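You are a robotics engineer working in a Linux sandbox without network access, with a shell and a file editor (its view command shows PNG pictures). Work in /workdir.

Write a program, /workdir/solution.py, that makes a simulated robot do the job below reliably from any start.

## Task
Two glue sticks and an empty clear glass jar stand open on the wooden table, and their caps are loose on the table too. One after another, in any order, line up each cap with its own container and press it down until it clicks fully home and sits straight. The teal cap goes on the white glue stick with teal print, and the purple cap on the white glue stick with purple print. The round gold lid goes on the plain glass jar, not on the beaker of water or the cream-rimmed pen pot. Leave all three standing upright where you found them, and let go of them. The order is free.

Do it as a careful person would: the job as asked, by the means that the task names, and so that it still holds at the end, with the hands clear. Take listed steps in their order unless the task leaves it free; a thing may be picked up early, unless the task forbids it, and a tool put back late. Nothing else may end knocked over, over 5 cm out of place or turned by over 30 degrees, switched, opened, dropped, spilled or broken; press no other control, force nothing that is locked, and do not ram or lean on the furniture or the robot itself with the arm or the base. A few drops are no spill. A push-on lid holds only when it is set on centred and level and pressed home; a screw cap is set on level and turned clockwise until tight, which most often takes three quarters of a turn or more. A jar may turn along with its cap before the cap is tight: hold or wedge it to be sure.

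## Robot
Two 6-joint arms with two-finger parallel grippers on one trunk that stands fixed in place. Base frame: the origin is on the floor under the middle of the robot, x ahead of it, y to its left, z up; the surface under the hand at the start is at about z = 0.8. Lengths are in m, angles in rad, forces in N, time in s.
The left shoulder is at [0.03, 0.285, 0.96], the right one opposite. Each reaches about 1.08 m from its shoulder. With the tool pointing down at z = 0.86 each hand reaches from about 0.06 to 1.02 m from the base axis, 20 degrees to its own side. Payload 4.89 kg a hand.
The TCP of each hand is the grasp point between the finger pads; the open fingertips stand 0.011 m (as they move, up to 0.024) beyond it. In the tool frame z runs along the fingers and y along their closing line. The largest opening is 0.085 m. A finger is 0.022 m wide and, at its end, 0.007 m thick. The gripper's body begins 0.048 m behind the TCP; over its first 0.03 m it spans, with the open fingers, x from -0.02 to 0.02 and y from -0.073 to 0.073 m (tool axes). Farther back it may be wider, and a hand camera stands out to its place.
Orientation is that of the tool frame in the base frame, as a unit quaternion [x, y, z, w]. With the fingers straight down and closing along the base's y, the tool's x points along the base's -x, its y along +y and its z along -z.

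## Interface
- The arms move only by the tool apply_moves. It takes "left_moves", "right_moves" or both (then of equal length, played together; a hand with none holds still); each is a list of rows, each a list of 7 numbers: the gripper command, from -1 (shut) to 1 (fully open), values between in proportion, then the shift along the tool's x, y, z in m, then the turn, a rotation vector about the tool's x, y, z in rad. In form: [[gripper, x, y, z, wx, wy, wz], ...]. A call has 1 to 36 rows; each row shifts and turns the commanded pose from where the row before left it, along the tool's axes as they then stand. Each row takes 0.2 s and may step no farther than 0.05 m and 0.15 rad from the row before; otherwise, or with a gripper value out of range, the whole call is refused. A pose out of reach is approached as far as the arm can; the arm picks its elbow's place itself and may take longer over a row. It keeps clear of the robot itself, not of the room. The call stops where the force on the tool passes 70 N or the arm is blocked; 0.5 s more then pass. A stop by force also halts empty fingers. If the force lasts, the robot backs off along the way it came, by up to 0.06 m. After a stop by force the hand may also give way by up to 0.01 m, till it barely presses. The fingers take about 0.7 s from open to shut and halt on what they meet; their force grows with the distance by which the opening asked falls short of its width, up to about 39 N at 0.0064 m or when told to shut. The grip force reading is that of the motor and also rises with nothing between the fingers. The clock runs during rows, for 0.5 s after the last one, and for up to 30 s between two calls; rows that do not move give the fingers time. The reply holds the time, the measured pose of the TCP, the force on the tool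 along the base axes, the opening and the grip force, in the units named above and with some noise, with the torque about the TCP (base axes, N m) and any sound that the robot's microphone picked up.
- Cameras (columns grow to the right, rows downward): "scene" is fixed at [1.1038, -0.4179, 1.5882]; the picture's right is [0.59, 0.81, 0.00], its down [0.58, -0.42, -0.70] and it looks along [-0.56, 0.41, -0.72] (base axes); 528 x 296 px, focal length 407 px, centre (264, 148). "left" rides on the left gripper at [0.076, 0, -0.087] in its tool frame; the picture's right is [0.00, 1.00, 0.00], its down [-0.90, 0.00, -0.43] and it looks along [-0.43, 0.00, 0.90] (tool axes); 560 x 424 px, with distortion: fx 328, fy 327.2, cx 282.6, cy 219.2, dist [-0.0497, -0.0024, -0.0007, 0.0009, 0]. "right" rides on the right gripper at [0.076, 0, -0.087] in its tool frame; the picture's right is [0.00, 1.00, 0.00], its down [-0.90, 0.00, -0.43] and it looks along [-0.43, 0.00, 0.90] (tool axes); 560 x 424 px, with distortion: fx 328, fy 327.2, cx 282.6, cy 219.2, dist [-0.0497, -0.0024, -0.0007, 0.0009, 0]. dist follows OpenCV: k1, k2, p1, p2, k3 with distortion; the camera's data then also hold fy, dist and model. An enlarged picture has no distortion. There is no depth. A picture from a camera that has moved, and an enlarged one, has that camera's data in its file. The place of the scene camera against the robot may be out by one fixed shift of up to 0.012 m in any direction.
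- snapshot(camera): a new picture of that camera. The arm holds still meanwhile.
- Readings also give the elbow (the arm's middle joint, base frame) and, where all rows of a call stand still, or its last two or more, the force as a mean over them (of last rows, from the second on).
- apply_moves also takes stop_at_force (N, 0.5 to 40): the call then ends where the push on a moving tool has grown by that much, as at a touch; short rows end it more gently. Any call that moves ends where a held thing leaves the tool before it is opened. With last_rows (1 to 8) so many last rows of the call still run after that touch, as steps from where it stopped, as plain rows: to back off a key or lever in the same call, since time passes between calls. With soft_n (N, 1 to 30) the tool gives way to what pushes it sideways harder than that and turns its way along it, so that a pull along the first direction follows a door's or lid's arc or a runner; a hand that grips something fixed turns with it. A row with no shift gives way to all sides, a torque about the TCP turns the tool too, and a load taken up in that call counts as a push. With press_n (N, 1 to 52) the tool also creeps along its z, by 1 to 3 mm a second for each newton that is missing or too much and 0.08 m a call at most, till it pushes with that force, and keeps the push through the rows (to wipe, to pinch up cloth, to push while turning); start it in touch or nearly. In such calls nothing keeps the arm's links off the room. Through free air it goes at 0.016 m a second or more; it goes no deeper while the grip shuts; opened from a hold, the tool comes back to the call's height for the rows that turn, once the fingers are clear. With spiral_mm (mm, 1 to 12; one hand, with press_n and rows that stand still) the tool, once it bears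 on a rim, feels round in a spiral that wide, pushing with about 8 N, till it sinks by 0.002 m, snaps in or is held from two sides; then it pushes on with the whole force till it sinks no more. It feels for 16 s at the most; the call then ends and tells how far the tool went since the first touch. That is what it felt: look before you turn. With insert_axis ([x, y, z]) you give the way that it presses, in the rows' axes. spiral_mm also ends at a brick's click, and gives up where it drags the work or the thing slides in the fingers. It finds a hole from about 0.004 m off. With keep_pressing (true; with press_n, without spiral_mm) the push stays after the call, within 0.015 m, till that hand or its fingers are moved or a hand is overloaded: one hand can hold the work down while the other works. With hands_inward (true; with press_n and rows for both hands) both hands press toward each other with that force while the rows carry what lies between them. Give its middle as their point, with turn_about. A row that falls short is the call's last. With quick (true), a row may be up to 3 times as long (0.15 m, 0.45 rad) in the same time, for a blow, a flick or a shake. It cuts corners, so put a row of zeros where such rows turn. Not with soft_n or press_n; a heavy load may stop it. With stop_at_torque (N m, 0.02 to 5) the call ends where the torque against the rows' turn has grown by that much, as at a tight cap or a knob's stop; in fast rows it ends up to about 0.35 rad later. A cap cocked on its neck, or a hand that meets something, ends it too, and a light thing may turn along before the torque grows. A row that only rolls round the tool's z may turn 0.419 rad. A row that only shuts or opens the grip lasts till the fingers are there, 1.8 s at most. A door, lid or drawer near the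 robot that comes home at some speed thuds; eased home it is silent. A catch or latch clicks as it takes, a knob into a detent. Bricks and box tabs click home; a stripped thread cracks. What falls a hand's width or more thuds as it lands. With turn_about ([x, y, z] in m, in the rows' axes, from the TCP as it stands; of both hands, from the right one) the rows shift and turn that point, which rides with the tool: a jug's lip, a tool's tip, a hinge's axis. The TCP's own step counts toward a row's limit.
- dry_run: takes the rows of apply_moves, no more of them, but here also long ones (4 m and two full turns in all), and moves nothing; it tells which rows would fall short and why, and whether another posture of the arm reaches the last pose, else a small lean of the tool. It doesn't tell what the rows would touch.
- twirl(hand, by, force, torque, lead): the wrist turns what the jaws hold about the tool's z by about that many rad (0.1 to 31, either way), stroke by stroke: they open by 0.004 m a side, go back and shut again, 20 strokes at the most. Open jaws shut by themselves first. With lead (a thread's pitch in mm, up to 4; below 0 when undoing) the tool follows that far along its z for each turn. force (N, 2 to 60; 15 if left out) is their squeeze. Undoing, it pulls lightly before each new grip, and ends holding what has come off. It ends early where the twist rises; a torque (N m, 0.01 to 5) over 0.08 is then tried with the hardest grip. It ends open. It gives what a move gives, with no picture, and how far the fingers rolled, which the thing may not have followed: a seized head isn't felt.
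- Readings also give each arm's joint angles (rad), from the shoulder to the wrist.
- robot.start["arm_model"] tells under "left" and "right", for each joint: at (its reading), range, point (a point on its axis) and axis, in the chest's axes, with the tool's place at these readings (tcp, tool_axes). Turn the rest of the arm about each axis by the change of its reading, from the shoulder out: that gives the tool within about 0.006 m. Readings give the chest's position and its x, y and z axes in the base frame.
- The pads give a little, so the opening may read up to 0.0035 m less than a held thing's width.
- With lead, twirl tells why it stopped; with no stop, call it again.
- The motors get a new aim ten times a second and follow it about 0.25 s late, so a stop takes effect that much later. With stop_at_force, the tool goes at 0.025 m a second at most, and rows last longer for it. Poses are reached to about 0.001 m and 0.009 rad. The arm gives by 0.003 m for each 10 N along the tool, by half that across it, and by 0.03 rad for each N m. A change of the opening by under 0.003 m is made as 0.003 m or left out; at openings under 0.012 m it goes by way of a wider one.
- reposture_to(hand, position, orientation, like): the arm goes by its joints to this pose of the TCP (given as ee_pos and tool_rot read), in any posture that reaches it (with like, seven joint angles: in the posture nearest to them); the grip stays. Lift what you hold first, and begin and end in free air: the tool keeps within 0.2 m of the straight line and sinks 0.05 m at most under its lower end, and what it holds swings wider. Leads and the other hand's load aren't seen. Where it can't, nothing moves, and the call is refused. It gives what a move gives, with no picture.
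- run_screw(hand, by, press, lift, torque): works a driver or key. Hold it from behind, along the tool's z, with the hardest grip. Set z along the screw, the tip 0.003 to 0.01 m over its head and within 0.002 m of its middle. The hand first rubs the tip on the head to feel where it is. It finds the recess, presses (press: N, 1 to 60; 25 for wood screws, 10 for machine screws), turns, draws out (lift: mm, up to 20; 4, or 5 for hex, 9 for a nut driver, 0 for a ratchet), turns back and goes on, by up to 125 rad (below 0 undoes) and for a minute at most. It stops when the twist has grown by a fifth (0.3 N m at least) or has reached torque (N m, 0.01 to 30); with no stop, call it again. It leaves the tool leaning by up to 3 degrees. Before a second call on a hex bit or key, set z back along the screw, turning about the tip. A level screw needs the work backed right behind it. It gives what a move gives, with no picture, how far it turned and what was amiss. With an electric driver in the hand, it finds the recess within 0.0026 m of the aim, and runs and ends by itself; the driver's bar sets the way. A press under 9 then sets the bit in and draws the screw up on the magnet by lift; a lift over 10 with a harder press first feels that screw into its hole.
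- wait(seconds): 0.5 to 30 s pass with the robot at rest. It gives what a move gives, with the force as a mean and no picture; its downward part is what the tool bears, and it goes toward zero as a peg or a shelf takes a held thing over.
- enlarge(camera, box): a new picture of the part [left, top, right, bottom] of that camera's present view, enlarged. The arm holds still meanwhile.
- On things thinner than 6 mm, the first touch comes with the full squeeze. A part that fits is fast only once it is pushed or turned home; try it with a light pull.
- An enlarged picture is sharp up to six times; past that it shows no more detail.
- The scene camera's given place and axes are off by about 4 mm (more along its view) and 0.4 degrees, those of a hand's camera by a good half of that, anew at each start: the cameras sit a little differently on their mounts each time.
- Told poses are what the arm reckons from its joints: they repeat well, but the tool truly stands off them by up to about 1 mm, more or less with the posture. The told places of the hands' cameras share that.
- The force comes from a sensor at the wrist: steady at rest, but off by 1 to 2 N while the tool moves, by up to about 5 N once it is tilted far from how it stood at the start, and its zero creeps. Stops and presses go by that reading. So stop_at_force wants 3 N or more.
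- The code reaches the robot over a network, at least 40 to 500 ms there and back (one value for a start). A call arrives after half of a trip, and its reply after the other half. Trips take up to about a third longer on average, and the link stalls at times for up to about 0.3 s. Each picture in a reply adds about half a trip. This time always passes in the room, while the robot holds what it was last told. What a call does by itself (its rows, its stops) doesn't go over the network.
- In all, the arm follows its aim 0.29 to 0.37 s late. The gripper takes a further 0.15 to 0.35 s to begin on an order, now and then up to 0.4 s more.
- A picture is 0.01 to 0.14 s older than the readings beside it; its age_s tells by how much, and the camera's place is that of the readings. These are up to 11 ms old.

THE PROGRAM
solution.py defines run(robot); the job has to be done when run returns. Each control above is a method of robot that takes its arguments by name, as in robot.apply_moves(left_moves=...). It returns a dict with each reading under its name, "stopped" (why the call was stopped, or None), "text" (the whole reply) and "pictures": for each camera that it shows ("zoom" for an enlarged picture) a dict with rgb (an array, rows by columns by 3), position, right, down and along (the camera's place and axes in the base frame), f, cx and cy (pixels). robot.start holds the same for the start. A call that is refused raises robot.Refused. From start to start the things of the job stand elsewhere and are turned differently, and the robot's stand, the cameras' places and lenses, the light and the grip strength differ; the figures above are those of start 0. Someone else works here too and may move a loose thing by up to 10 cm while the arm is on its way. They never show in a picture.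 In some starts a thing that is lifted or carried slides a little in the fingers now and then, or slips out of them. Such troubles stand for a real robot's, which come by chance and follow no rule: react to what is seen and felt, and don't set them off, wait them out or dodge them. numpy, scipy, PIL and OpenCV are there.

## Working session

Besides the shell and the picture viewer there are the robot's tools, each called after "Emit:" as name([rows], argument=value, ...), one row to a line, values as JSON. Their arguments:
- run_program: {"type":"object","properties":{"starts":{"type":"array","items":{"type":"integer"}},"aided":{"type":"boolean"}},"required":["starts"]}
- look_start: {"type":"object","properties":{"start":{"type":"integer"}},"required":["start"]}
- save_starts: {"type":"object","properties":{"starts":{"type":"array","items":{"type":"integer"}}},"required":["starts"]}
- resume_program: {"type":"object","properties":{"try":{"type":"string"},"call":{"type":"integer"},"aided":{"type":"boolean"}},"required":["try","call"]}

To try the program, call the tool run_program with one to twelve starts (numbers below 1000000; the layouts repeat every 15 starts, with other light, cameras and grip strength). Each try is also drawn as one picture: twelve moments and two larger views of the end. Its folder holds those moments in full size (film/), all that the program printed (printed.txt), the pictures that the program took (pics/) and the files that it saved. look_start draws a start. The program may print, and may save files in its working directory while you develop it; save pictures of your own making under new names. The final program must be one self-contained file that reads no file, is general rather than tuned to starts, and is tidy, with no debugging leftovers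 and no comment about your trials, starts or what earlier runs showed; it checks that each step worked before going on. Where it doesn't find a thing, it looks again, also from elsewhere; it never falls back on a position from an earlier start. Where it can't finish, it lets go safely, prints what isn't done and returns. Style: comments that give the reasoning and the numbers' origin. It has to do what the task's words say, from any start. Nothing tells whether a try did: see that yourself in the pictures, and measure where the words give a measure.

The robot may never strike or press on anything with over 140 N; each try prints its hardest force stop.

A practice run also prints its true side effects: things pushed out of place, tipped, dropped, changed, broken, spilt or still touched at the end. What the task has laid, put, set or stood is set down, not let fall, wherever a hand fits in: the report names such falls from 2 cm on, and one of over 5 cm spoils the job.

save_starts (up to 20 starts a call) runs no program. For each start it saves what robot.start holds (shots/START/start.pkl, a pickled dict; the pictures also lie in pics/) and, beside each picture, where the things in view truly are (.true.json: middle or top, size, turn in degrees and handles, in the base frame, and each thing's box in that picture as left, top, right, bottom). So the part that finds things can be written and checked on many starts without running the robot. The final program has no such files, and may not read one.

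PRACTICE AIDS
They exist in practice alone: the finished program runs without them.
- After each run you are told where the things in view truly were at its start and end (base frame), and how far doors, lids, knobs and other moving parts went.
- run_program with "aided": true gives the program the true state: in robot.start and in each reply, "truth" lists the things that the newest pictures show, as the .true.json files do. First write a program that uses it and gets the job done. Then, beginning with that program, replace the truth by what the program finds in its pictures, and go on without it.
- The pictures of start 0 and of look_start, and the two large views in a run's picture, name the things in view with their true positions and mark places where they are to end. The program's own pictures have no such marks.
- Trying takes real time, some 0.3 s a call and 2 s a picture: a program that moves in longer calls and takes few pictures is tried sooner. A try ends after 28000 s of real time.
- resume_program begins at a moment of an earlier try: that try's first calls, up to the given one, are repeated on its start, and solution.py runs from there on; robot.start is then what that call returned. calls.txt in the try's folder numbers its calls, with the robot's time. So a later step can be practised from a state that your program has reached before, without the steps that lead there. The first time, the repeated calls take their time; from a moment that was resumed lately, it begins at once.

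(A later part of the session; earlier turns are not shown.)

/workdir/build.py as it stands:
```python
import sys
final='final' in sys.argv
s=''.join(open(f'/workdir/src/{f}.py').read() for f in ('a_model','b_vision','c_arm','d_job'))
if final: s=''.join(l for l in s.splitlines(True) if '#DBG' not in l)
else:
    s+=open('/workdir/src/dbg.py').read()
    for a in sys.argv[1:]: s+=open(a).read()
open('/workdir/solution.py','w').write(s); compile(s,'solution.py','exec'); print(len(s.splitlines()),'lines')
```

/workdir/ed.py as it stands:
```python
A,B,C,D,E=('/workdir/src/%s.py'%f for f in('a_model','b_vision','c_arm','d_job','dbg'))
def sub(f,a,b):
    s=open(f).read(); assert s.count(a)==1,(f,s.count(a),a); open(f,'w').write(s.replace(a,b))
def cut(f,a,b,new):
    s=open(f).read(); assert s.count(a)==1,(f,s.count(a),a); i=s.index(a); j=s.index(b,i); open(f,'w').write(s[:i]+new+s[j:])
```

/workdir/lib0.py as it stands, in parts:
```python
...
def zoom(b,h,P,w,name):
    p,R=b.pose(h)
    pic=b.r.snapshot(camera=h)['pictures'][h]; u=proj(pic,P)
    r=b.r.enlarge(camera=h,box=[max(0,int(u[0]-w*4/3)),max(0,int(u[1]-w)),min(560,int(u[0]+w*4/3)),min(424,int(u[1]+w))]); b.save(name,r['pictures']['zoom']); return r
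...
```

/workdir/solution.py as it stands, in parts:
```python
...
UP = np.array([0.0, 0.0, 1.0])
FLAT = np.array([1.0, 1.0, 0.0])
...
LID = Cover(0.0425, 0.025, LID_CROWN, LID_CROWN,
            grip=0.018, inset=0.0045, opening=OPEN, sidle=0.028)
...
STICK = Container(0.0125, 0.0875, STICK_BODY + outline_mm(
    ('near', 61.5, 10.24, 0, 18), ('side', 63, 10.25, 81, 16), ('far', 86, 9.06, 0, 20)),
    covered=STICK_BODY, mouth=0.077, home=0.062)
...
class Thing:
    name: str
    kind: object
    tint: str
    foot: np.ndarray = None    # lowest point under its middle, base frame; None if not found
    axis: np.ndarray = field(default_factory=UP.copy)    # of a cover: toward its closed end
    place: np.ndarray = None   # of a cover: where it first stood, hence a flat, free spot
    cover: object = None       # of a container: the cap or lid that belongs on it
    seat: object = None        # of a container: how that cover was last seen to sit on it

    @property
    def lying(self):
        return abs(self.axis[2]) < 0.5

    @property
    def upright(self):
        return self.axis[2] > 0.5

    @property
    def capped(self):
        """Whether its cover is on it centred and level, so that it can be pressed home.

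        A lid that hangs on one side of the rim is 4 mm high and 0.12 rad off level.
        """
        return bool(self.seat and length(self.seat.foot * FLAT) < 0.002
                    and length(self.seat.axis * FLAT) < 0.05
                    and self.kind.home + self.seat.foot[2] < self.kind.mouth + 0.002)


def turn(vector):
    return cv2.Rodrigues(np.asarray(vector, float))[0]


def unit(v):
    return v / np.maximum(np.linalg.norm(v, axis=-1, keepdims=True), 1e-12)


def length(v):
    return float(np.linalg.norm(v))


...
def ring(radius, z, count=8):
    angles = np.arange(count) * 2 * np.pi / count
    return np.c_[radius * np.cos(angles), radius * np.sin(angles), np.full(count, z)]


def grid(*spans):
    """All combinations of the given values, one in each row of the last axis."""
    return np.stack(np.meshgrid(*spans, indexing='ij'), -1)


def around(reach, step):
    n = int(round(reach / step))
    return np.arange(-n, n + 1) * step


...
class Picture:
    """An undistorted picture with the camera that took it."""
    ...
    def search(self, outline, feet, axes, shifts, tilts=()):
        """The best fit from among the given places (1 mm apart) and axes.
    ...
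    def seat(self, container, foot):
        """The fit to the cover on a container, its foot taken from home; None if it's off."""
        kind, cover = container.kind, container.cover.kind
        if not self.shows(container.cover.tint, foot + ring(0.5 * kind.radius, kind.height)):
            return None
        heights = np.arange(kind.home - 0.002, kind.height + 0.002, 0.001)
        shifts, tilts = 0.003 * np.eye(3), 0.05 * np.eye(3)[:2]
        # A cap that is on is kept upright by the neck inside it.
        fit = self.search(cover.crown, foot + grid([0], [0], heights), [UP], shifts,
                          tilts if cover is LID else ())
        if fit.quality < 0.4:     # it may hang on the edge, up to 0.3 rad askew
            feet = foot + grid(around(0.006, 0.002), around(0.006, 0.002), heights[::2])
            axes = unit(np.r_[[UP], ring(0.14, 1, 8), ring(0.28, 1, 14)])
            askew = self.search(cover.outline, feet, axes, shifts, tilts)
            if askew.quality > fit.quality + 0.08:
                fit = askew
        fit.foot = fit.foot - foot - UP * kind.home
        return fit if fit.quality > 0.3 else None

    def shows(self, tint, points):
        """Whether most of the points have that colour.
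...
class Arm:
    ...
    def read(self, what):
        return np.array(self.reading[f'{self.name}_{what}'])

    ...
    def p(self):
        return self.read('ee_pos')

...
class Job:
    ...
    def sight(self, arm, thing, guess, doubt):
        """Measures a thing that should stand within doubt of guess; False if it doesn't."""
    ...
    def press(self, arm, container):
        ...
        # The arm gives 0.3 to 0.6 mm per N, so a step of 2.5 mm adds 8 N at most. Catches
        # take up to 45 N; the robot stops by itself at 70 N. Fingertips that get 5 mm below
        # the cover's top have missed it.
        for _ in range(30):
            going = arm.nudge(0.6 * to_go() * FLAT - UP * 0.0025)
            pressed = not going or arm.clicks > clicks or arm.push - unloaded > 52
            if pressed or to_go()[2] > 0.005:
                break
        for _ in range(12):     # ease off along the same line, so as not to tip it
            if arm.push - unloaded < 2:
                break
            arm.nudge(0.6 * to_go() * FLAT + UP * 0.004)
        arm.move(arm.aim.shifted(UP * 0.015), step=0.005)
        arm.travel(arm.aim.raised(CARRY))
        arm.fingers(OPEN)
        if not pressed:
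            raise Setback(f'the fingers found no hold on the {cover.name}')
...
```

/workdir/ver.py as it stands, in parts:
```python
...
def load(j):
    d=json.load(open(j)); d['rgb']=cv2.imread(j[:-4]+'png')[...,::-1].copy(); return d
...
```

View /workdir/ver.png

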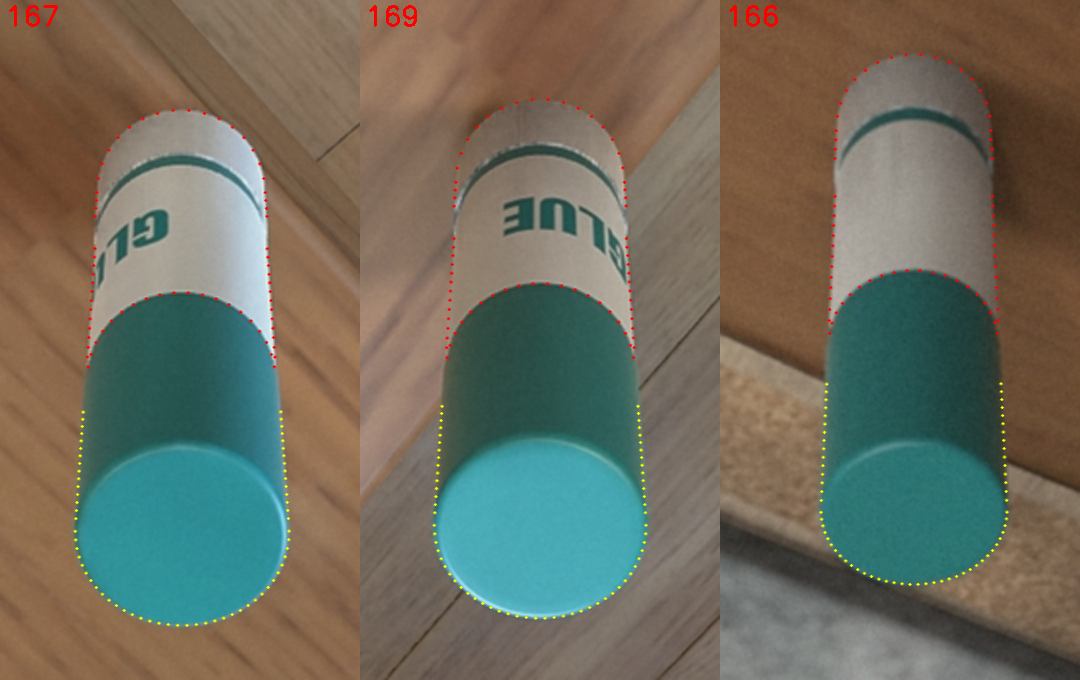

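```bash
cd /workdir && python3 - <<'EOF'
exec(open('ed.py').read())
sub(B,"""        # A cap that is on is kept upright by the neck inside it.
        fit = self.search(cover.crown, foot + grid([0], [0], heights), [UP], shifts,
                          tilts if cover is LID else ())
""","""        # A cap that is on is kept upright and centred by the neck inside it. Left free, its
        # fit would stray by up to 5 mm along the line of sight.
        ways = (shifts, tilts) if cover is LID else (shifts[2:], ())
        fit = self.search(cover.crown, foot + grid([0], [0], heights), [UP], *ways)
""")
sub(A,"""    seat: object = None        # of a container: how that cover was last seen to sit on it
""","""    seat: object = None        # of a container: how that cover was last seen to sit on it
    clicked: bool = False      # of a container: that cover was heard to click home
""")
cut(A,"""        A lid that hangs on one side of the rim is 4 mm high""","""def turn(""",'''        A lid that hangs on one side of the rim is 4 mm high, 4 mm aside and 0.12 rad off
        level. A click outweighs a picture: lifting a cover that is home lifts the container.
        """
        if not self.seat:
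            return False
        return self.clicked or (length(self.seat.foot * FLAT) < 0.003
                                and length(self.seat.axis * FLAT) < 0.05
                                and self.kind.home + self.seat.foot[2] < self.kind.mouth + 0.003)


''')
sub(D,"""        for _ in range(12):     # ease off along""","""        container.clicked |= arm.clicks > clicks
        for _ in range(12):     # ease off along""")
EOF
python3 build.py final && cp solution.py final_v3.py && cat > ver3.py <<'EOF'
from ver import *
sp=importlib.util.spec_from_file_location('N','/workdir/final_v3.py'); N=importlib.util.module_from_spec(sp); sys.modules['N']=N; sp.loader.exec_module(N)
from multiprocessing import Pool
def one(j):
    cv2.setNumThreads(1)
    d=load(j); p=S.Picture(d); ray=S.unit(np.r_[(np.array([280,212])-p.centre)/p.f,1]@p.axes); g=p.eye+ray*(0.865-p.eye[2])/ray[2]
    feet=np.array([*g[:2],.8])+S.grid(S.around(.014,.001),S.around(.014,.001),[0])
    for tint in('teal','purple'):
        if p.shows(tint,np.array([*g[:2],.885])+S.ring(.005,0)): break
    else: return
    f=p.search(S.STICK.covered,feet,[S.UP],.004*np.eye(3))
    if f.quality<.42: return
    out=[]
    for M in(S,N):
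        t=M.Thing('c',M.STICK,tint); t.cover=M.Thing('v',M.CAP,tint); s=M.Picture(d).seat(t,f.foot)
        out.append([*(s.foot*1000),s.quality] if s else [np.nan]*4)
    if not out[0][2]>15: return j,out
js=[j for r in glob.glob('runs/024*') for j in sorted(glob.glob(r+'/pics/*zoom.json'))[26:]]
R=[r for r in Pool(2).map(one,js) if r]; a=np.array([r[1] for r in R]); print(len(js),len(R),'none',np.isnan(a[:,:,0]).sum(0))
for k,n in enumerate(('old','new')):
    b=a[:,k][~np.isnan(a[:,k,0])]; print(n,'lat',np.sort(np.hypot(b[:,0],b[:,1]))[-5:].round(1),'z',np.sort(b[:,2])[:5].round(1),np.sort(b[:,2])[-8:].round(1),'sd %.2f'%b[:,2].std(),'q',np.sort(b[:,3])[:6].round(2))
EOF
time python3 ver3.py
```

```text
1206 lines
251 85 none [1 0]
old lat [1.7 1.9 1.9 3.2 8.2] z [-3.7 -2.7 -2.7 -2.3 -2.2] [ 2.3  2.3  2.4  2.5  2.6  3.   3.  13.9] sd 2.08 q [0.36 0.46 0.46 0.47 0.48 0.48]
new lat [0.  0.  1.3 2.7 8.2] z [-0.5 -0.5 -0.5 -0.4 -0.4] [ 2.   2.   2.1  2.2  2.2  2.3 13.9 24.3] sd 3.00 q [0.31 0.36 0.41 0.44 0.44 0.46]
real	0m33.668s
user	1m4.471s
sys	0m0.995s
```

```bash
cd /workdir && cat >> ver3.py <<'EOF'
tiles=[]
for j,o in R:
    if not(np.hypot(*o[1][:2])<.5 and o[1][2]<5 and o[1][3]>.45):
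        print(j[9:],np.round(o,2).tolist()); im=cv2.imread(j[:-4]+'png')[:,130:430].copy(); cv2.putText(im,j[14:17]+' '+j[-13:-10],(5,25),0,.9,(0,0,255),2); tiles.append(cv2.resize(im,None,fx=.7,fy=.7))
cv2.imwrite('ver.png',np.hstack(tiles))
EOF
python3 ver3.py | tail -n +4
```

```text
start109/pics/154_zoom.json [[0.12, 0.5, 1.01, 0.46], [0.0, 0.0, 1.74, 0.41]]
start103/pics/136_zoom.json [[6.81, 4.59, 13.9, 0.36], [6.81, 4.59, 13.9, 0.36]]
start103/pics/146_zoom.json [[-0.04, -0.65, 2.28, 0.49], [-0.86, -0.96, 1.52, 0.48]]
start105/pics/199_zoom.json [[nan, nan, nan, nan], [2.28, 1.38, 24.3, 0.31]]
start106/pics/167_zoom.json [[1.36, 1.38, -2.65, 0.52], [0.0, 0.0, 0.24, 0.44]]
start104/pics/151_zoom.json [[0.03, 0.47, 0.42, 0.5], [0.0, 0.0, 1.08, 0.44]]
```

View /workdir/ver.png

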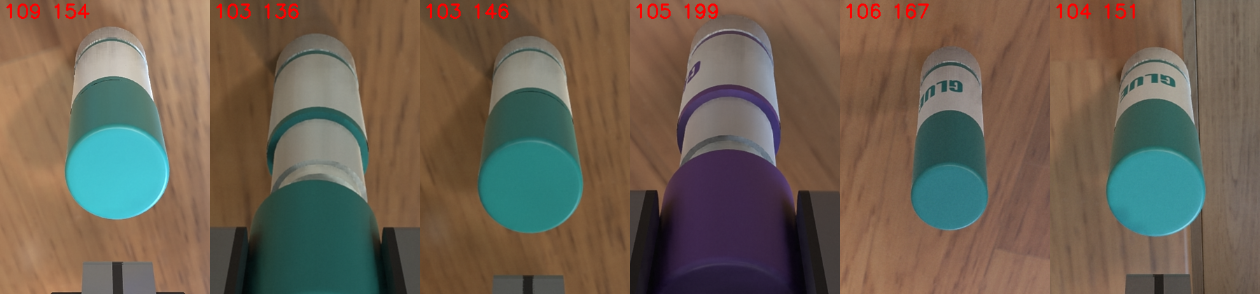

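Emit:
run_program(starts=[113,114,115,116,117,118,119,120,121,122,123,124], aided=false)

```text
start 113: the program ran to its end; ended at 398 s after 181 calls; force stops 0; side effects: none; picture: runs/025_start113/film.png
truly, at the start (base frame, m): glue stick middle [0.73, -0.178, 0.844], turned 89.0 degrees; glue stick middle [0.42, -0.288, 0.844], turned 173.0 degrees; button jar middle [0.827, 0.058, 0.852], turned 148.0 degrees; trigger middle [0.674, -0.613, 0.95], turned to -0.0 degrees (shut 0.0, open 17.0); filling cup middle [0.548, -0.527, 0.847], turned 45.0 degrees; wooden clapper middle [0.679, -0.488, 0.821], turned -42.0 degrees; water sprayer middle [0.665, -0.631, 0.897], turned -115.0 degrees; silicone iron rest middle [0.799, -0.41, 0.803], turned -45.0 degrees; glue stick cap middle [0.537, -0.141, 0.817], turned -135.0 degrees; glue stick cap middle [0.658, -0.021, 0.817], turned -135.0 degrees
truly, at the end (base frame, m): glue stick middle [0.73, -0.178, 0.844], turned 89.0 degrees; glue stick middle [0.42, -0.288, 0.844], turned 173.0 degrees; button jar middle [0.827, 0.058, 0.852], turned 148.0 degrees; glue stick cap middle [0.42, -0.288, 0.88], turned -145.0 degrees; filling cup middle [0.548, -0.527, 0.847], turned 45.0 degrees; glue stick cap middle [0.73, -0.178, 0.88], turned -149.0 degrees; wooden clapper middle [0.679, -0.488, 0.821], turned -42.0 degrees; water sprayer middle [0.665, -0.631, 0.897], turned -115.0 degrees
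truly, parts that move: trigger turns from 0 (shut) to 17 (open) degrees: -0 at the start, -0 to -0 on the way, -0 at the end; spray button slides from 0 (shut) to 5 (open) mm: -0 at the start, -0 to -0 on the way, -0 at the end; steam dial turns from 0 (shut) to 120 (open) degrees: 0 at the start, 0 to 0 on the way, 0 at the end; heat dial turns from 0 (shut) to 270 (open) degrees: 0 at the start, 0 to 0 on the way, 0 at the end; filler flap turns from 0 (shut) to 125 (open) degrees: 0 at the start, 0 to 0 on the way, 0 at the end; grey power button slides from 0 (shut) to 2 (open) mm: -0 at the start, -0 to -0 on the way, -0 at the end
The jar is shut.
The teal glue stick is shut.
The purple glue stick is shut.

start 114: the program ran to its end; ended at 508 s after 292 calls; force stops 0; side effects: none; picture: runs/025_start114/film.png
truly, at the start (base frame, m): glue stick middle [0.742, 0.035, 0.844], turned 2.0 degrees; glue stick middle [0.588, -0.332, 0.844], turned 76.0 degrees; button jar middle [0.736, -0.148, 0.852], turned -109.0 degrees; glue stick cap middle [0.537, -0.212, 0.817], turned -135.0 degrees; glue stick cap middle [0.658, -0.092, 0.817], turned -135.0 degrees
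truly, at the end (base frame, m): glue stick middle [0.742, 0.035, 0.844], turned 2.0 degrees; glue stick middle [0.588, -0.332, 0.844], turned 76.0 degrees; button jar middle [0.736, -0.148, 0.852], turned -109.0 degrees; lid middle [0.736, -0.148, 0.907], turned -155.0 degrees; spray button middle [1.055, -0.207, 0.943], slid to -0.0 (shut 0.0, open 0.005); filler flap middle [1.045, -0.213, 0.914], turned to 0.0 degrees (shut 0.0, open 125.0); silicone iron rest middle [0.799, -0.481, 0.803], turned -45.0 degrees; steam dial middle [1.072, -0.197, 0.945], turned to 0.0 degrees (shut 0.0, open 120.0); glue stick cap middle [0.742, 0.035, 0.88], turned -124.0 degrees; wooden clapper middle [0.679, -0.558, 0.821], turned -42.0 degrees; heat dial middle [1.122, -0.165, 0.885], turned to 0.0 degrees (shut 0.0, open 270.0)
truly, parts that move: spray button slides from 0 (shut) to 5 (open) mm: -0 at the start, -0 to -0 on the way, -0 at the end; steam dial turns from 0 (shut) to 120 (open) degrees: 0 at the start, 0 to 0 on the way, 0 at the end; heat dial turns from 0 (shut) to 270 (open) degrees: 0 at the start, 0 to 0 on the way, 0 at the end; filler flap turns from 0 (shut) to 125 (open) degrees: 0 at the start, 0 to 0 on the way, 0 at the end
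The jar is shut.
The teal glue stick is shut.
Setback: the purple cap left the fingers.
Setback: the purple cap left the fingers.
Setback: the purple cap is not near where it was.
Setback: the right hand does not get there.
Setback: the purple cap is not to be seen.
Setback: the purple cap is not to be seen.
Not done: the purple cap is not home on the purple glue stick.

start 115: the program ran to its end; ended at 359 s after 192 calls; force stops 0; side effects: none; picture: runs/025_start115/film.png
truly, at the start (base frame, m): glue stick middle [0.583, -0.078, 0.844], turned -162.0 degrees; glue stick middle [0.548, -0.233, 0.844], turned -119.0 degrees; button jar middle [0.836, 0.093, 0.852], turned -115.0 degrees; trigger middle [0.674, -0.613, 0.95], turned to -0.0 degrees (shut 0.0, open 17.0); wooden clapper middle [0.679, -0.488, 0.821], turned -42.0 degrees; filling cup middle [0.548, -0.527, 0.847], turned 45.0 degrees; silicone iron rest middle [0.799, -0.41, 0.803], turned -45.0 degrees; water sprayer middle [0.665, -0.631, 0.897], turned -115.0 degrees; glue stick cap middle [0.658, -0.021, 0.817], turned -135.0 degrees; glue stick cap middle [0.537, -0.141, 0.817], turned -135.0 degrees
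truly, at the end (base frame, m): glue stick middle [0.583, -0.078, 0.844], turned -162.0 degrees; glue stick middle [0.548, -0.232, 0.844], turned -119.0 degrees; button jar middle [0.836, 0.093, 0.852], turned -115.0 degrees; glue stick cap middle [0.548, -0.232, 0.88], turned -159.0 degrees; glue stick cap middle [0.583, -0.078, 0.88], turned -121.0 degrees; filling cup middle [0.548, -0.527, 0.847], turned 45.0 degrees; wooden clapper middle [0.679, -0.488, 0.821], turned -42.0 degrees; silicone iron rest middle [0.799, -0.41, 0.803], turned -45.0 degrees; trigger middle [0.674, -0.613, 0.95], turned to -0.0 degrees (shut 0.0, open 17.0); water sprayer middle [0.665, -0.631, 0.897], turned -115.0 degrees
truly, parts that move: trigger turns from 0 (shut) to 17 (open) degrees: -0 at the start, -0 to -0 on the way, -0 at the end; spray button slides from 0 (shut) to 5 (open) mm: -0 at the start, -0 to -0 on the way, -0 at the end; steam dial turns from 0 (shut) to 120 (open) degrees: 0 at the start, 0 to 0 on the way, 0 at the end; heat dial turns from 0 (shut) to 270 (open) degrees: 0 at the start, 0 to 0 on the way, 0 at the end; filler flap turns from 0 (shut) to 125 (open) degrees: 0 at the start, 0 to 0 on the way, 0 at the end; grey power button slides from 0 (shut) to 2 (open) mm: -0 at the start, -0 to -0 on the way, -0 at the end
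The jar is shut.
The teal glue stick is shut.
The purple glue stick is shut.

start 116: the program ran to its end; ended at 429 s after 220 calls; force stops 0; side effects: none; picture: runs/025_start116/film.png
truly, at the start (base frame, m): glue stick middle [0.76, -0.152, 0.844], turned -107.0 degrees; glue stick middle [0.562, -0.061, 0.844], turned -81.0 degrees; button jar middle [0.743, -0.057, 0.852], turned 36.0 degrees; glue stick cap middle [0.502, -0.177, 0.817], turned -135.0 degrees; wooden clapper middle [0.644, -0.523, 0.821], turned -42.0 degrees; glue stick cap middle [0.622, -0.056, 0.817], turned -135.0 degrees; silicone iron rest middle [0.764, -0.445, 0.803], turned -45.0 degrees; filling cup middle [0.513, -0.562, 0.847], turned 45.0 degrees; trigger middle [0.638, -0.648, 0.95], turned to -0.0 degrees (shut 0.0, open 17.0); water sprayer middle [0.63, -0.666, 0.897], turned -115.0 degrees
truly, at the end (base frame, m): glue stick middle [0.76, -0.152, 0.844], turned -107.0 degrees; glue stick middle [0.562, -0.061, 0.844], turned -81.0 degrees; button jar middle [0.743, -0.057, 0.852], turned 36.0 degrees; glue stick cap middle [0.562, -0.061, 0.88], turned -125.0 degrees; lid middle [0.743, -0.057, 0.907], turned -177.0 degrees; glue stick cap middle [0.76, -0.152, 0.88], turned -89.0 degrees
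truly, parts that move: trigger turns from 0 (shut) to 17 (open) degrees: -0 at the start, -0 to -0 on the way, -0 at the end; spray button slides from 0 (shut) to 5 (open) mm: -0 at the start, -0 to -0 on the way, -0 at the end; steam dial turns from 0 (shut) to 120 (open) degrees: 0 at the start, 0 to 0 on the way, 0 at the end; heat dial turns from 0 (shut) to 270 (open) degrees: 0 at the start, 0 to 0 on the way, 0 at the end; filler flap turns from 0 (shut) to 125 (open) degrees: 0 at the start, 0 to 0 on the way, 0 at the end; grey power button slides from 0 (shut) to 2 (open) mm: -0 at the start, -0 to -0 on the way, -0 at the end
Setback: the gold lid left the fingers.
The jar is shut.
The teal glue stick is shut.
The purple glue stick is shut.

start 117: the program ran to its end; ended at 370 s after 196 calls; force stops 0; side effects: none; picture: runs/025_start117/film.png
truly, at the start (base frame, m): glue stick middle [0.767, 0.023, 0.844], turned 81.0 degrees; glue stick middle [0.885, -0.115, 0.844], turned -27.0 degrees; button jar middle [0.801, 0.096, 0.852], turned -48.0 degrees; glue stick cap middle [0.608, -0.141, 0.817], turned -135.0 degrees; filling cup middle [0.619, -0.527, 0.847], turned 45.0 degrees; wooden clapper middle [0.75, -0.488, 0.821], turned -42.0 degrees; trigger middle [0.744, -0.613, 0.95], turned to -0.0 degrees (shut 0.0, open 17.0); silicone iron rest middle [0.87, -0.41, 0.803], turned -45.0 degrees; glue stick cap middle [0.728, -0.021, 0.817], turned -135.0 degrees; water sprayer middle [0.736, -0.631, 0.897], turned -115.0 degrees
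truly, at the end (base frame, m): glue stick middle [0.768, 0.023, 0.844], turned 81.0 degrees; glue stick middle [0.885, -0.115, 0.844], turned -27.0 degrees; button jar middle [0.801, 0.096, 0.852], turned -48.0 degrees; glue stick cap middle [0.885, -0.115, 0.88], turned -142.0 degrees; glue stick cap middle [0.768, 0.023, 0.88], turned -102.0 degrees; spray button middle [1.126, -0.136, 0.943], slid to -0.0 (shut 0.0, open 0.005); filler flap middle [1.116, -0.143, 0.914], turned to 0.0 degrees (shut 0.0, open 125.0); lid middle [0.801, 0.096, 0.907], turned -172.0 degrees; steam dial middle [1.143, -0.126, 0.945], turned to 0.0 degrees (shut 0.0, open 120.0); heat dial middle [1.192, -0.094, 0.885], turned to 0.0 degrees (shut 0.0, open 270.0); silicone iron rest middle [0.87, -0.41, 0.803], turned -45.0 degrees; iron middle [1.18, -0.102, 0.88], turned -147.0 degrees; grey power button middle [1.252, -0.058, 0.931], slid to -0.0 (shut 0.0, open 0.002); wool pressing mat middle [1.205, -0.139, 0.81], turned -135.0 degrees; cream muslin middle [1.219, -0.142, 0.817], its own corners [[1.242, 0.035, 0.817], [1.046, -0.171, 0.817], [1.198, -0.315, 0.817], [1.389, -0.116, 0.817]], 100% lying open; towel middle [1.215, -0.143, 0.802], its own corners [[1.299, 0.254, 0.802], [0.822, -0.227, 0.802], [1.129, -0.541, 0.802], [1.609, -0.057, 0.802]], 100% lying open
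truly, parts that move: trigger turns from 0 (shut) to 17 (open) degrees: -0 at the start, -0 to -0 on the way, -0 at the end; spray button slides from 0 (shut) to 5 (open) mm: -0 at the start, -0 to -0 on the way, -0 at the end; filler flap turns from 0 (shut) to 125 (open) degrees: 0 at the start, 0 to 0 on the way, 0 at the end; steam dial turns from 0 (shut) to 120 (open) degrees: 0 at the start, 0 to 0 on the way, 0 at the end; heat dial turns from 0 (shut) to 270 (open) degrees: 0 at the start, 0 to 0 on the way, 0 at the end; grey power button slides from 0 (shut) to 2 (open) mm: -0 at the start, -0 to -0 on the way, -0 at the end
The jar is shut.
The teal glue stick is shut.
The purple glue stick is shut.

start 118: the program ran to its end; ended at 337 s after 185 calls; force stops 0; side effects: none; picture: runs/025_start118/film.png
truly, at the start (base frame, m): glue stick middle [0.682, -0.068, 0.844], turned 162.0 degrees; glue stick middle [0.397, -0.399, 0.844], turned -160.0 degrees; button jar middle [0.68, -0.194, 0.852], turned -112.0 degrees; filling cup middle [0.513, -0.562, 0.847], turned 45.0 degrees; glue stick cap middle [0.502, -0.177, 0.817], turned -135.0 degrees; trigger middle [0.638, -0.648, 0.95], turned to -0.0 degrees (shut 0.0, open 17.0); wooden clapper middle [0.644, -0.523, 0.821], turned -42.0 degrees; glue stick cap middle [0.622, -0.056, 0.817], turned -135.0 degrees; water sprayer middle [0.63, -0.666, 0.897], turned -115.0 degrees
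truly, at the end (base frame, m): glue stick middle [0.683, -0.069, 0.844], turned 162.0 degrees; glue stick middle [0.397, -0.4, 0.844], turned -160.0 degrees; button jar middle [0.68, -0.194, 0.852], turned -112.0 degrees; glue stick cap middle [0.397, -0.4, 0.88], turned -160.0 degrees; filling cup middle [0.513, -0.562, 0.847], turned 45.0 degrees; wooden clapper middle [0.644, -0.523, 0.821], turned -42.0 degrees; lid middle [0.68, -0.194, 0.907], turned -162.0 degrees
truly, parts that move: trigger turns from 0 (shut) to 17 (open) degrees: -0 at the start, -0 to -0 on the way, -0 at the end; spray button slides from 0 (shut) to 5 (open) mm: -0 at the start, -0 to -0 on the way, -0 at the end; steam dial turns from 0 (shut) to 120 (open) degrees: 0 at the start, 0 to 0 on the way, 0 at the end; filler flap turns from 0 (shut) to 125 (open) degrees: 0 at the start, 0 to 0 on the way, 0 at the end; heat dial turns from 0 (shut) to 270 (open) degrees: 0 at the start, 0 to 0 on the way, 0 at the end; grey power button slides from 0 (shut) to 2 (open) mm: -0 at the start, -0 to -0 on the way, -0 at the end
The jar is shut.
The teal glue stick is shut.
The purple glue stick is shut.

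start 119: the program ran to its end; ended at 487 s after 226 calls; force stops 0; side effects: none; picture: runs/025_start119/film.png
truly, at the start (base frame, m): glue stick middle [0.541, 0.016, 0.844], turned -31.0 degrees; glue stick middle [0.482, -0.349, 0.844], turned 90.0 degrees; button jar middle [0.675, -0.087, 0.852], turned -127.0 degrees; glue stick cap middle [0.587, -0.021, 0.817], turned -135.0 degrees; glue stick cap middle [0.467, -0.141, 0.817], turned -135.0 degrees; filling cup middle [0.477, -0.527, 0.847], turned 45.0 degrees; wooden clapper middle [0.608, -0.488, 0.821], turned -42.0 degrees; trigger middle [0.603, -0.613, 0.95], turned to -0.0 degrees (shut 0.0, open 17.0); lid middle [0.856, 0.163, 0.813], turned -135.0 degrees; silicone iron rest middle [0.728, -0.41, 0.803], turned -45.0 degrees; water sprayer middle [0.595, -0.631, 0.897], turned -115.0 degrees
truly, at the end (base frame, m): glue stick middle [0.541, 0.017, 0.844], turned -32.0 degrees; glue stick middle [0.482, -0.348, 0.844], turned 90.0 degrees; button jar middle [0.675, -0.087, 0.852], turned -127.0 degrees; glue stick cap middle [0.482, -0.348, 0.88], turned -107.0 degrees; wooden clapper middle [0.608, -0.488, 0.821], turned -42.0 degrees; silicone iron rest middle [0.728, -0.41, 0.803], turned -45.0 degrees; lid middle [0.675, -0.087, 0.907], turned -157.0 degrees; glue stick cap middle [0.541, 0.017, 0.88], turned 173.0 degrees
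truly, parts that move: trigger turns from 0 (shut) to 17 (open) degrees: -0 at the start, -0 to -0 on the way, -0 at the end; spray button slides from 0 (shut) to 5 (open) mm: -0 at the start, -0 to -0 on the way, -0 at the end; steam dial turns from 0 (shut) to 120 (open) degrees: 0 at the start, 0 to 0 on the way, 0 at the end; filler flap turns from 0 (shut) to 125 (open) degrees: 0 at the start, 0 to 0 on the way, 0 at the end; heat dial turns from 0 (shut) to 270 (open) degrees: 0 at the start, 0 to 0 on the way, 0 at the end; grey power button slides from 0 (shut) to 2 (open) mm: -0 at the start, -0 to -0 on the way, -0 at the end
The jar is shut.
The teal glue stick is shut.
Setback: the purple cap left the fingers.
The purple glue stick is shut.

start 120: the program ran to its end; ended at 345 s after 195 calls; force stops 0; side effects: none; picture: runs/025_start120/film.png
truly, at the start (base frame, m): glue stick middle [0.872, -0.08, 0.844], turned 48.0 degrees; glue stick middle [0.477, -0.325, 0.844], turned 9.0 degrees; button jar middle [0.719, -0.016, 0.852], turned 70.0 degrees; glue stick cap middle [0.502, -0.177, 0.817], turned -135.0 degrees; wooden clapper middle [0.643, -0.523, 0.821], turned -42.0 degrees; silicone iron rest middle [0.764, -0.445, 0.803], turned -45.0 degrees; filling cup middle [0.513, -0.562, 0.847], turned 45.0 degrees; glue stick cap middle [0.622, -0.057, 0.817], turned -135.0 degrees; water sprayer middle [0.63, -0.666, 0.897], turned -115.0 degrees
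truly, at the end (base frame, m): glue stick middle [0.872, -0.08, 0.844], turned 48.0 degrees; glue stick middle [0.477, -0.325, 0.844], turned 10.0 degrees; button jar middle [0.719, -0.016, 0.852], turned 70.0 degrees; glue stick cap middle [0.477, -0.325, 0.88], turned -151.0 degrees; filling cup middle [0.513, -0.562, 0.847], turned 45.0 degrees; wooden clapper middle [0.643, -0.523, 0.821], turned -42.0 degrees; silicone iron rest middle [0.764, -0.445, 0.803], turned -45.0 degrees; water sprayer middle [0.63, -0.666, 0.897], turned -115.0 degrees; lid middle [0.719, -0.016, 0.907], turned -150.0 degrees
truly, parts that move: spray button slides from 0 (shut) to 5 (open) mm: -0 at the start, -0 to -0 on the way, -0 at the end; steam dial turns from 0 (shut) to 120 (open) degrees: 0 at the start, 0 to 0 on the way, 0 at the end; filler flap turns from 0 (shut) to 125 (open) degrees: 0 at the start, 0 to 0 on the way, 0 at the end; heat dial turns from 0 (shut) to 270 (open) degrees: 0 at the start, 0 to 0 on the way, 0 at the end; grey power button slides from 0 (shut) to 2 (open) mm: -0 at the start, -0 to -0 on the way, -0 at the end
The jar is shut.
The teal glue stick is shut.
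The purple glue stick is shut.

start 121: the program ran to its end; ended at 409 s after 191 calls; force stops 0; side effects: none; picture: runs/025_start121/film.png
truly, at the start (base frame, m): glue stick middle [0.705, -0.211, 0.844], turned -5.0 degrees; glue stick middle [0.571, -0.338, 0.844], turned 162.0 degrees; button jar middle [0.756, 0.121, 0.852], turned -67.0 degrees; filling cup middle [0.583, -0.491, 0.847], turned 45.0 degrees; trigger middle [0.709, -0.578, 0.95], turned to -0.0 degrees (shut 0.0, open 17.0); glue stick cap middle [0.693, 0.014, 0.817], turned -135.0 degrees; wooden clapper middle [0.714, -0.452, 0.821], turned -42.0 degrees; glue stick cap middle [0.573, -0.106, 0.817], turned -135.0 degrees; water sprayer middle [0.701, -0.596, 0.897], turned -115.0 degrees; silicone iron rest middle [0.834, -0.375, 0.803], turned -45.0 degrees
truly, at the end (base frame, m): glue stick middle [0.705, -0.211, 0.844], turned -5.0 degrees; glue stick middle [0.571, -0.338, 0.844], turned 162.0 degrees; button jar middle [0.756, 0.121, 0.852], turned -67.0 degrees; glue stick cap middle [0.571, -0.338, 0.88], turned -157.0 degrees; filling cup middle [0.583, -0.491, 0.847], turned 45.0 degrees; glue stick cap middle [0.705, -0.211, 0.88], turned -166.0 degrees; trigger middle [0.709, -0.578, 0.95], turned to -0.0 degrees (shut 0.0, open 17.0); wooden clapper middle [0.714, -0.452, 0.821], turned -42.0 degrees; water sprayer middle [0.701, -0.596, 0.897], turned -115.0 degrees; silicone iron rest middle [0.834, -0.375, 0.803], turned -45.0 degrees
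truly, parts that move: trigger turns from 0 (shut) to 17 (open) degrees: -0 at the start, -0 to -0 on the way, -0 at the end; spray button slides from 0 (shut) to 5 (open) mm: -0 at the start, -0 to -0 on the way, -0 at the end; steam dial turns from 0 (shut) to 120 (open) degrees: 0 at the start, 0 to 0 on the way, 0 at the end; filler flap turns from 0 (shut) to 125 (open) degrees: 0 at the start, 0 to 0 on the way, 0 at the end; grey power button slides from 0 (shut) to 2 (open) mm: -0 at the start, -0 to -0 on the way, -0 at the end; heat dial turns from 0 (shut) to 270 (open) degrees: 0 at the start, 0 to 0 on the way, 0 at the end
The jar is shut.
The teal glue stick is shut.
The purple glue stick is shut.

start 122: the program ran to its end; ended at 398 s after 183 calls; force stops 0; side effects: none; picture: runs/025_start122/film.png
truly, at the start (base frame, m): glue stick middle [0.646, -0.074, 0.844], turned 129.0 degrees; glue stick middle [0.605, -0.151, 0.844], turned 28.0 degrees; button jar middle [0.777, 0.046, 0.852], turned -177.0 degrees; glue stick cap middle [0.537, -0.141, 0.817], turned -135.0 degrees; glue stick cap middle [0.658, -0.021, 0.817], turned -135.0 degrees; filling cup middle [0.548, -0.527, 0.847], turned 45.0 degrees; wooden clapper middle [0.679, -0.488, 0.821], turned -42.0 degrees; trigger middle [0.674, -0.613, 0.95], turned to -0.0 degrees (shut 0.0, open 17.0); silicone iron rest middle [0.799, -0.41, 0.803], turned -45.0 degrees
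truly, at the end (base frame, m): glue stick middle [0.645, -0.074, 0.844], turned 129.0 degrees; glue stick middle [0.604, -0.15, 0.844], turned 28.0 degrees; button jar middle [0.777, 0.046, 0.852], turned -177.0 degrees; glue stick cap middle [0.604, -0.15, 0.88], turned -139.0 degrees; glue stick cap middle [0.645, -0.074, 0.88], turned -16.0 degrees; lid middle [0.777, 0.046, 0.907], turned -148.0 degrees; wooden clapper middle [0.679, -0.488, 0.821], turned -42.0 degrees; silicone iron rest middle [0.799, -0.41, 0.803], turned -45.0 degrees; filling cup middle [0.548, -0.527, 0.847], turned 45.0 degrees
truly, parts that move: trigger turns from 0 (shut) to 17 (open) degrees: -0 at the start, -0 to -0 on the way, -0 at the end; spray button slides from 0 (shut) to 5 (open) mm: -0 at the start, -0 to -0 on the way, -0 at the end; filler flap turns from 0 (shut) to 125 (open) degrees: 0 at the start, 0 to 0 on the way, 0 at the end; steam dial turns from 0 (shut) to 120 (open) degrees: 0 at the start, 0 to 0 on the way, 0 at the end; heat dial turns from 0 (shut) to 270 (open) degrees: 0 at the start, 0 to 0 on the way, 0 at the end
The jar is shut.
The teal glue stick is shut.
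The purple glue stick is shut.

start 123: the program ran to its end; ended at 336 s after 189 calls; force stops 0; side effects: none; picture: runs/025_start123/film.png
truly, at the start (base frame, m): glue stick middle [0.865, 0.021, 0.844], turned 144.0 degrees; glue stick middle [0.612, -0.218, 0.844], turned 107.0 degrees; button jar middle [0.744, 0.153, 0.852], turned -6.0 degrees; glue stick cap middle [0.537, -0.071, 0.817], turned -135.0 degrees; filling cup middle [0.548, -0.456, 0.847], turned 45.0 degrees; wooden clapper middle [0.679, -0.417, 0.821], turned -42.0 degrees; glue stick cap middle [0.658, 0.049, 0.817], turned -135.0 degrees; trigger middle [0.674, -0.542, 0.95], turned to -0.0 degrees (shut 0.0, open 17.0); silicone iron rest middle [0.799, -0.339, 0.803], turned -45.0 degrees; water sprayer middle [0.665, -0.56, 0.897], turned -115.0 degrees
truly, at the end (base frame, m): glue stick middle [0.865, 0.02, 0.844], turned 144.0 degrees; glue stick middle [0.613, -0.218, 0.844], turned 107.0 degrees; button jar middle [0.744, 0.153, 0.852], turned -5.0 degrees; glue stick cap middle [0.613, -0.218, 0.88], turned -151.0 degrees; wooden clapper middle [0.679, -0.417, 0.821], turned -42.0 degrees; filling cup middle [0.548, -0.456, 0.847], turned 45.0 degrees; trigger middle [0.674, -0.542, 0.95], turned to -0.0 degrees (shut 0.0, open 17.0); silicone iron rest middle [0.799, -0.339, 0.803], turned -45.0 degrees; water sprayer middle [0.665, -0.56, 0.897], turned -115.0 degrees; glue stick cap middle [0.865, 0.02, 0.88], turned -129.0 degrees; lid middle [0.744, 0.153, 0.907], turned -143.0 degrees
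truly, parts that move: trigger turns from 0 (shut) to 17 (open) degrees: -0 at the start, -0 to -0 on the way, -0 at the end; spray button slides from 0 (shut) to 5 (open) mm: -0 at the start, -0 to -0 on the way, -0 at the end; steam dial turns from 0 (shut) to 120 (open) degrees: 0 at the start, 0 to 0 on the way, 0 at the end; heat dial turns from 0 (shut) to 270 (open) degrees: 0 at the start, 0 to 0 on the way, 0 at the end; filler flap turns from 0 (shut) to 125 (open) degrees: 0 at the start, 0 to 0 on the way, 0 at the end; grey power button slides from 0 (shut) to 2 (open) mm: -0 at the start, -0 to -0 on the way, -0 at the end
The jar is shut.
The teal glue stick is shut.
The purple glue stick is shut.

start 124: the program ran to its end; ended at 347 s after 191 calls; force stops 0; side effects: none; picture: runs/025_start124/film.png
truly, at the start (base frame, m): glue stick middle [0.651, -0.101, 0.844], turned 100.0 degrees; glue stick middle [0.574, -0.295, 0.844], turned -92.0 degrees; button jar middle [0.749, 0.083, 0.852], turned -123.0 degrees; glue stick cap middle [0.537, -0.141, 0.817], turned -135.0 degrees; glue stick cap middle [0.658, -0.021, 0.817], turned -135.0 degrees; filling cup middle [0.548, -0.527, 0.847], turned 45.0 degrees; trigger middle [0.674, -0.613, 0.95], turned to -0.0 degrees (shut 0.0, open 17.0); wooden clapper middle [0.679, -0.488, 0.821], turned -42.0 degrees; silicone iron rest middle [0.799, -0.41, 0.803], turned -45.0 degrees
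truly, at the end (base frame, m): glue stick middle [0.651, -0.101, 0.844], turned 100.0 degrees; glue stick middle [0.574, -0.295, 0.844], turned -92.0 degrees; button jar middle [0.749, 0.083, 0.852], turned -123.0 degrees; glue stick cap middle [0.574, -0.295, 0.88], turned -152.0 degrees; glue stick cap middle [0.651, -0.101, 0.88], turned -155.0 degrees; filling cup middle [0.548, -0.527, 0.847], turned 45.0 degrees; wooden clapper middle [0.679, -0.488, 0.821], turned -42.0 degrees; trigger middle [0.674, -0.613, 0.95], turned to -0.0 degrees (shut 0.0, open 17.0); silicone iron rest middle [0.799, -0.41, 0.803], turned -45.0 degrees; water sprayer middle [0.665, -0.631, 0.897], turned -115.0 degrees
truly, parts that move: trigger turns from 0 (shut) to 17 (open) degrees: -0 at the start, -0 to -0 on the way, -0 at the end; spray button slides from 0 (shut) to 5 (open) mm: -0 at the start, -0 to -0 on the way, -0 at the end; filler flap turns from 0 (shut) to 125 (open) degrees: 0 at the start, 0 to 0 on the way, 0 at the end; steam dial turns from 0 (shut) to 120 (open) degrees: 0 at the start, 0 to 0 on the way, 0 at the end; heat dial turns from 0 (shut) to 270 (open) degrees: 0 at the start, 0 to 0 on the way, 0 at the end
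The jar is shut.
The teal glue stick is shut.
The purple glue stick is shut.
```

```bash
cd /workdir; awk 'NR>=160{printf "%s:%d%s ", $1,$2,substr($4,1,1)}' runs/025_start114/calls.txt; echo; ls runs/025_start114/pics/*.png | xargs -n1 basename | awk -F_ '$1>190' | sed 's/.png//' | tr '\n' ' '; cat montage.py
```

```text
160:282e 161:286a 162:286e 163:290a 164:290e 165:292a 166:292s 167:294a 168:295s 169:297a 170:297s 171:299a 172:299e 173:301a 174:304a 175:310a 176:312a 177:314a 178:316a 179:318a 180:319a 181:322a 182:322e 183:324a 184:324e 185:328a 186:328e 187:331a 188:331e 189:335a 190:335e 191:337a 192:337s 193:340a 194:340s 195:342a 196:342s 197:345a 198:345e 199:349a 200:349e 201:353a 202:353e 203:356a 204:356e 205:360a 206:363a 207:364s 208:366a 209:366s 210:369a 211:369s 212:371a 213:371s 214:374a 215:374s 216:377a 217:377s 218:380a 219:383a 220:383s 221:385a 222:385s 223:387a 224:387s 225:392a 226:392e 227:394a 228:395a 229:395a 230:397a 231:400a 232:400e 233:404a 234:404e 235:407a 236:411a 237:411s 238:413a 239:413s 240:416a 241:416s 242:419a 243:419s 244:421a 245:422s 246:424a 247:424s 248:428a 249:430a 250:430s 251:432a 252:432s 253:434a 254:435s 255:438a 256:443a 257:443e 258:447a 259:447e 260:451a 261:455a 262:455e 263:459a 264:459e 265:464a 266:465e 267:468a 268:468e 269:472a 270:472e 271:476a 272:476e 273:479a 274:483a 275:483s 276:486a 277:486s 278:489a 279:489s 280:491a 281:491s 282:494a 283:494s 284:496a 285:496s 286:500a 287:502a 288:502s 289:505a 290:505s 291:507a 292:507s 
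192_zoom 194_zoom 196_zoom 198_right 200_right 202_right 205_zoom 216_zoom 218_zoom 220_zoom 222_zoom 225_zoom 227_right 229_right 231_right 233_zoom 235_zoom 237_zoom 240_zoom 243_left 245_left 247_left 249_left 251_left 254_left 257_right 259_right 261_right 263_zoom 270_zoom 272_zoom 275_left 277_left 279_left 282_left 284_left 286_left 289_right 291_right 293_right 297_zoom 299_zoom 302_zoom 304_zoom 306_zoom 309_zoom 311_zoom 313_zoom 316_left 318_left 320_left 322_left 325_left 327_left 330_right 332_right 334_right import sys,numpy as np
from PIL import Image,ImageDraw
def montage(files,out,cols=3,scale=1,labels=None):
    ims=[(Image.open(f).convert('RGB') if isinstance(f,str) else Image.fromarray(f)) for f in files]
    ims=[i.resize((int(i.width*scale),int(i.height*scale)),Image.LANCZOS) for i in ims]
    w=max(i.width for i in ims);h=max(i.height for i in ims)
    M=Image.new('RGB',(w*cols,h*((len(ims)+cols-1)//cols)))
    for k,i in enumerate(ims):
        M.paste(i,(k%cols*w,k//cols*h))
        ImageDraw.Draw(M).text((k%cols*w+3,k//cols*h+3),str(labels[k] if labels else (files[k][-32:] if isinstance(files[k],str) else k)),fill=(255,255,0))
    M.save(out)
if __name__=='__main__':
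    montage(sys.argv[4:],sys.argv[1],int(sys.argv[2]),float(sys.argv[3]))
```

View /workdir/runs/025_start114/film.png

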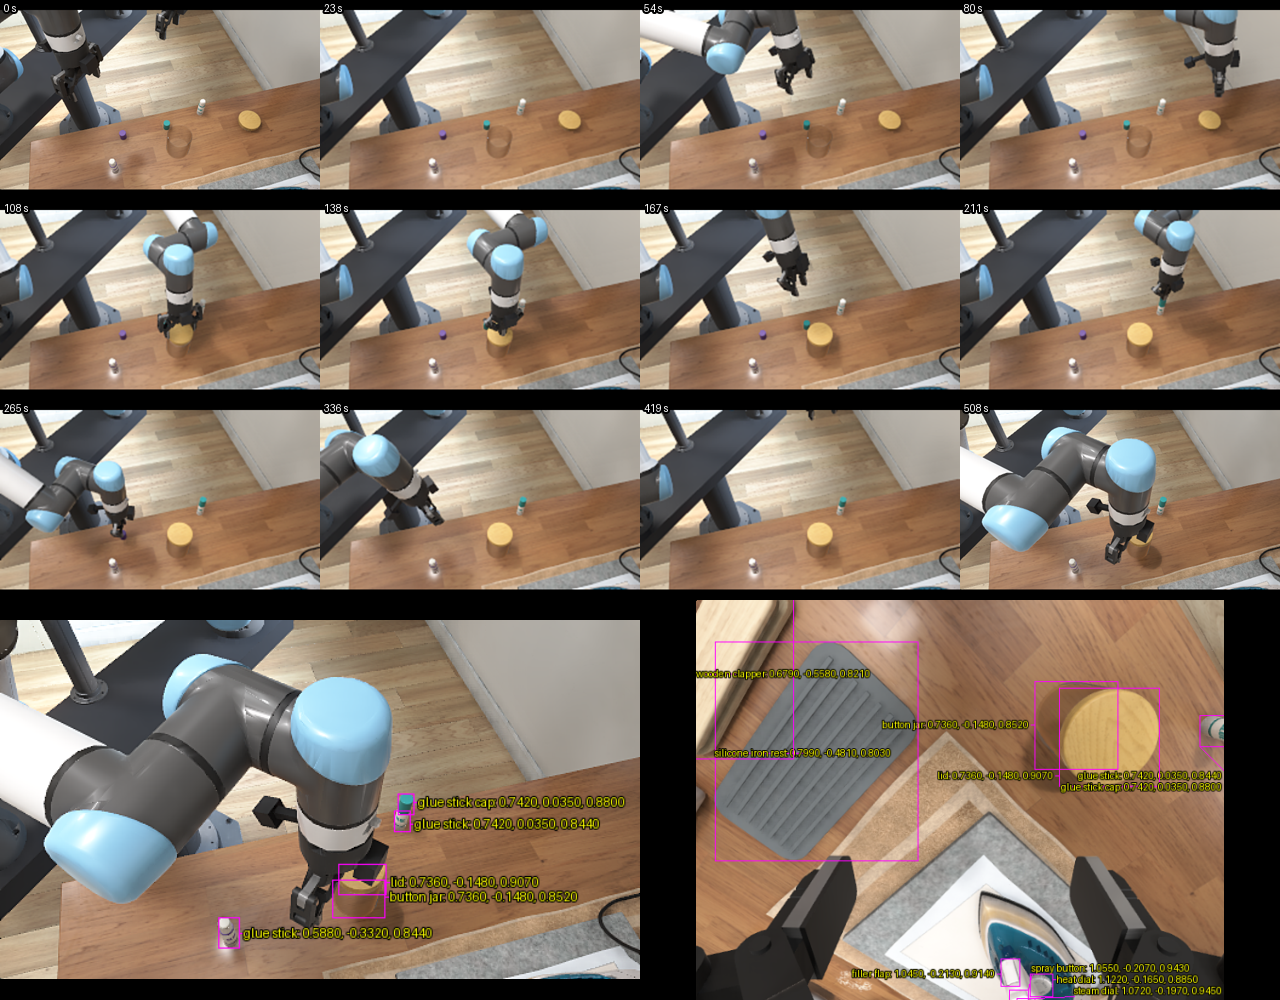

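```bash
cd /workdir/runs/025_start114/pics && python3 /workdir/montage.py /workdir/ver.png 5 0.5 192_zoom.png 194_zoom.png 198_right.png 200_right.png 202_right.png 205_zoom.png 216_zoom.png 222_zoom.png 225_zoom.png 227_right.png 229_right.png 231_right.png 233_zoom.png 257_right.png 263_zoom.png 289_right.png 291_right.png 297_zoom.png 330_right.png 332_right.png; ls ../film; awk 'NR>=140 && NR<165{printf "%s:%.1f%s ", $1,$2,substr($4,1,1)}' ../calls.txt
```

```text
00_0s.png
01_23s.png
02_54s.png
03_80s.png
04_108s.png
05_138s.png
06_167s.png
07_211s.png
08_265s.png
09_336s.png
10_419s.png
11_508s.png
140:244.7e 141:248.3a 142:248.4e 143:251.7a 144:251.7e 145:255.6a 146:255.6e 147:257.4a 148:260.4a 149:265.4a 150:265.4e 151:268.6a 152:270.6a 153:270.7e 154:272.7a 155:274.1a 156:275.8a 157:279.1a 158:279.2e 159:282.9a 160:282.9e 161:286.2a 162:286.4e 163:290.2a 164:290.3e 
```

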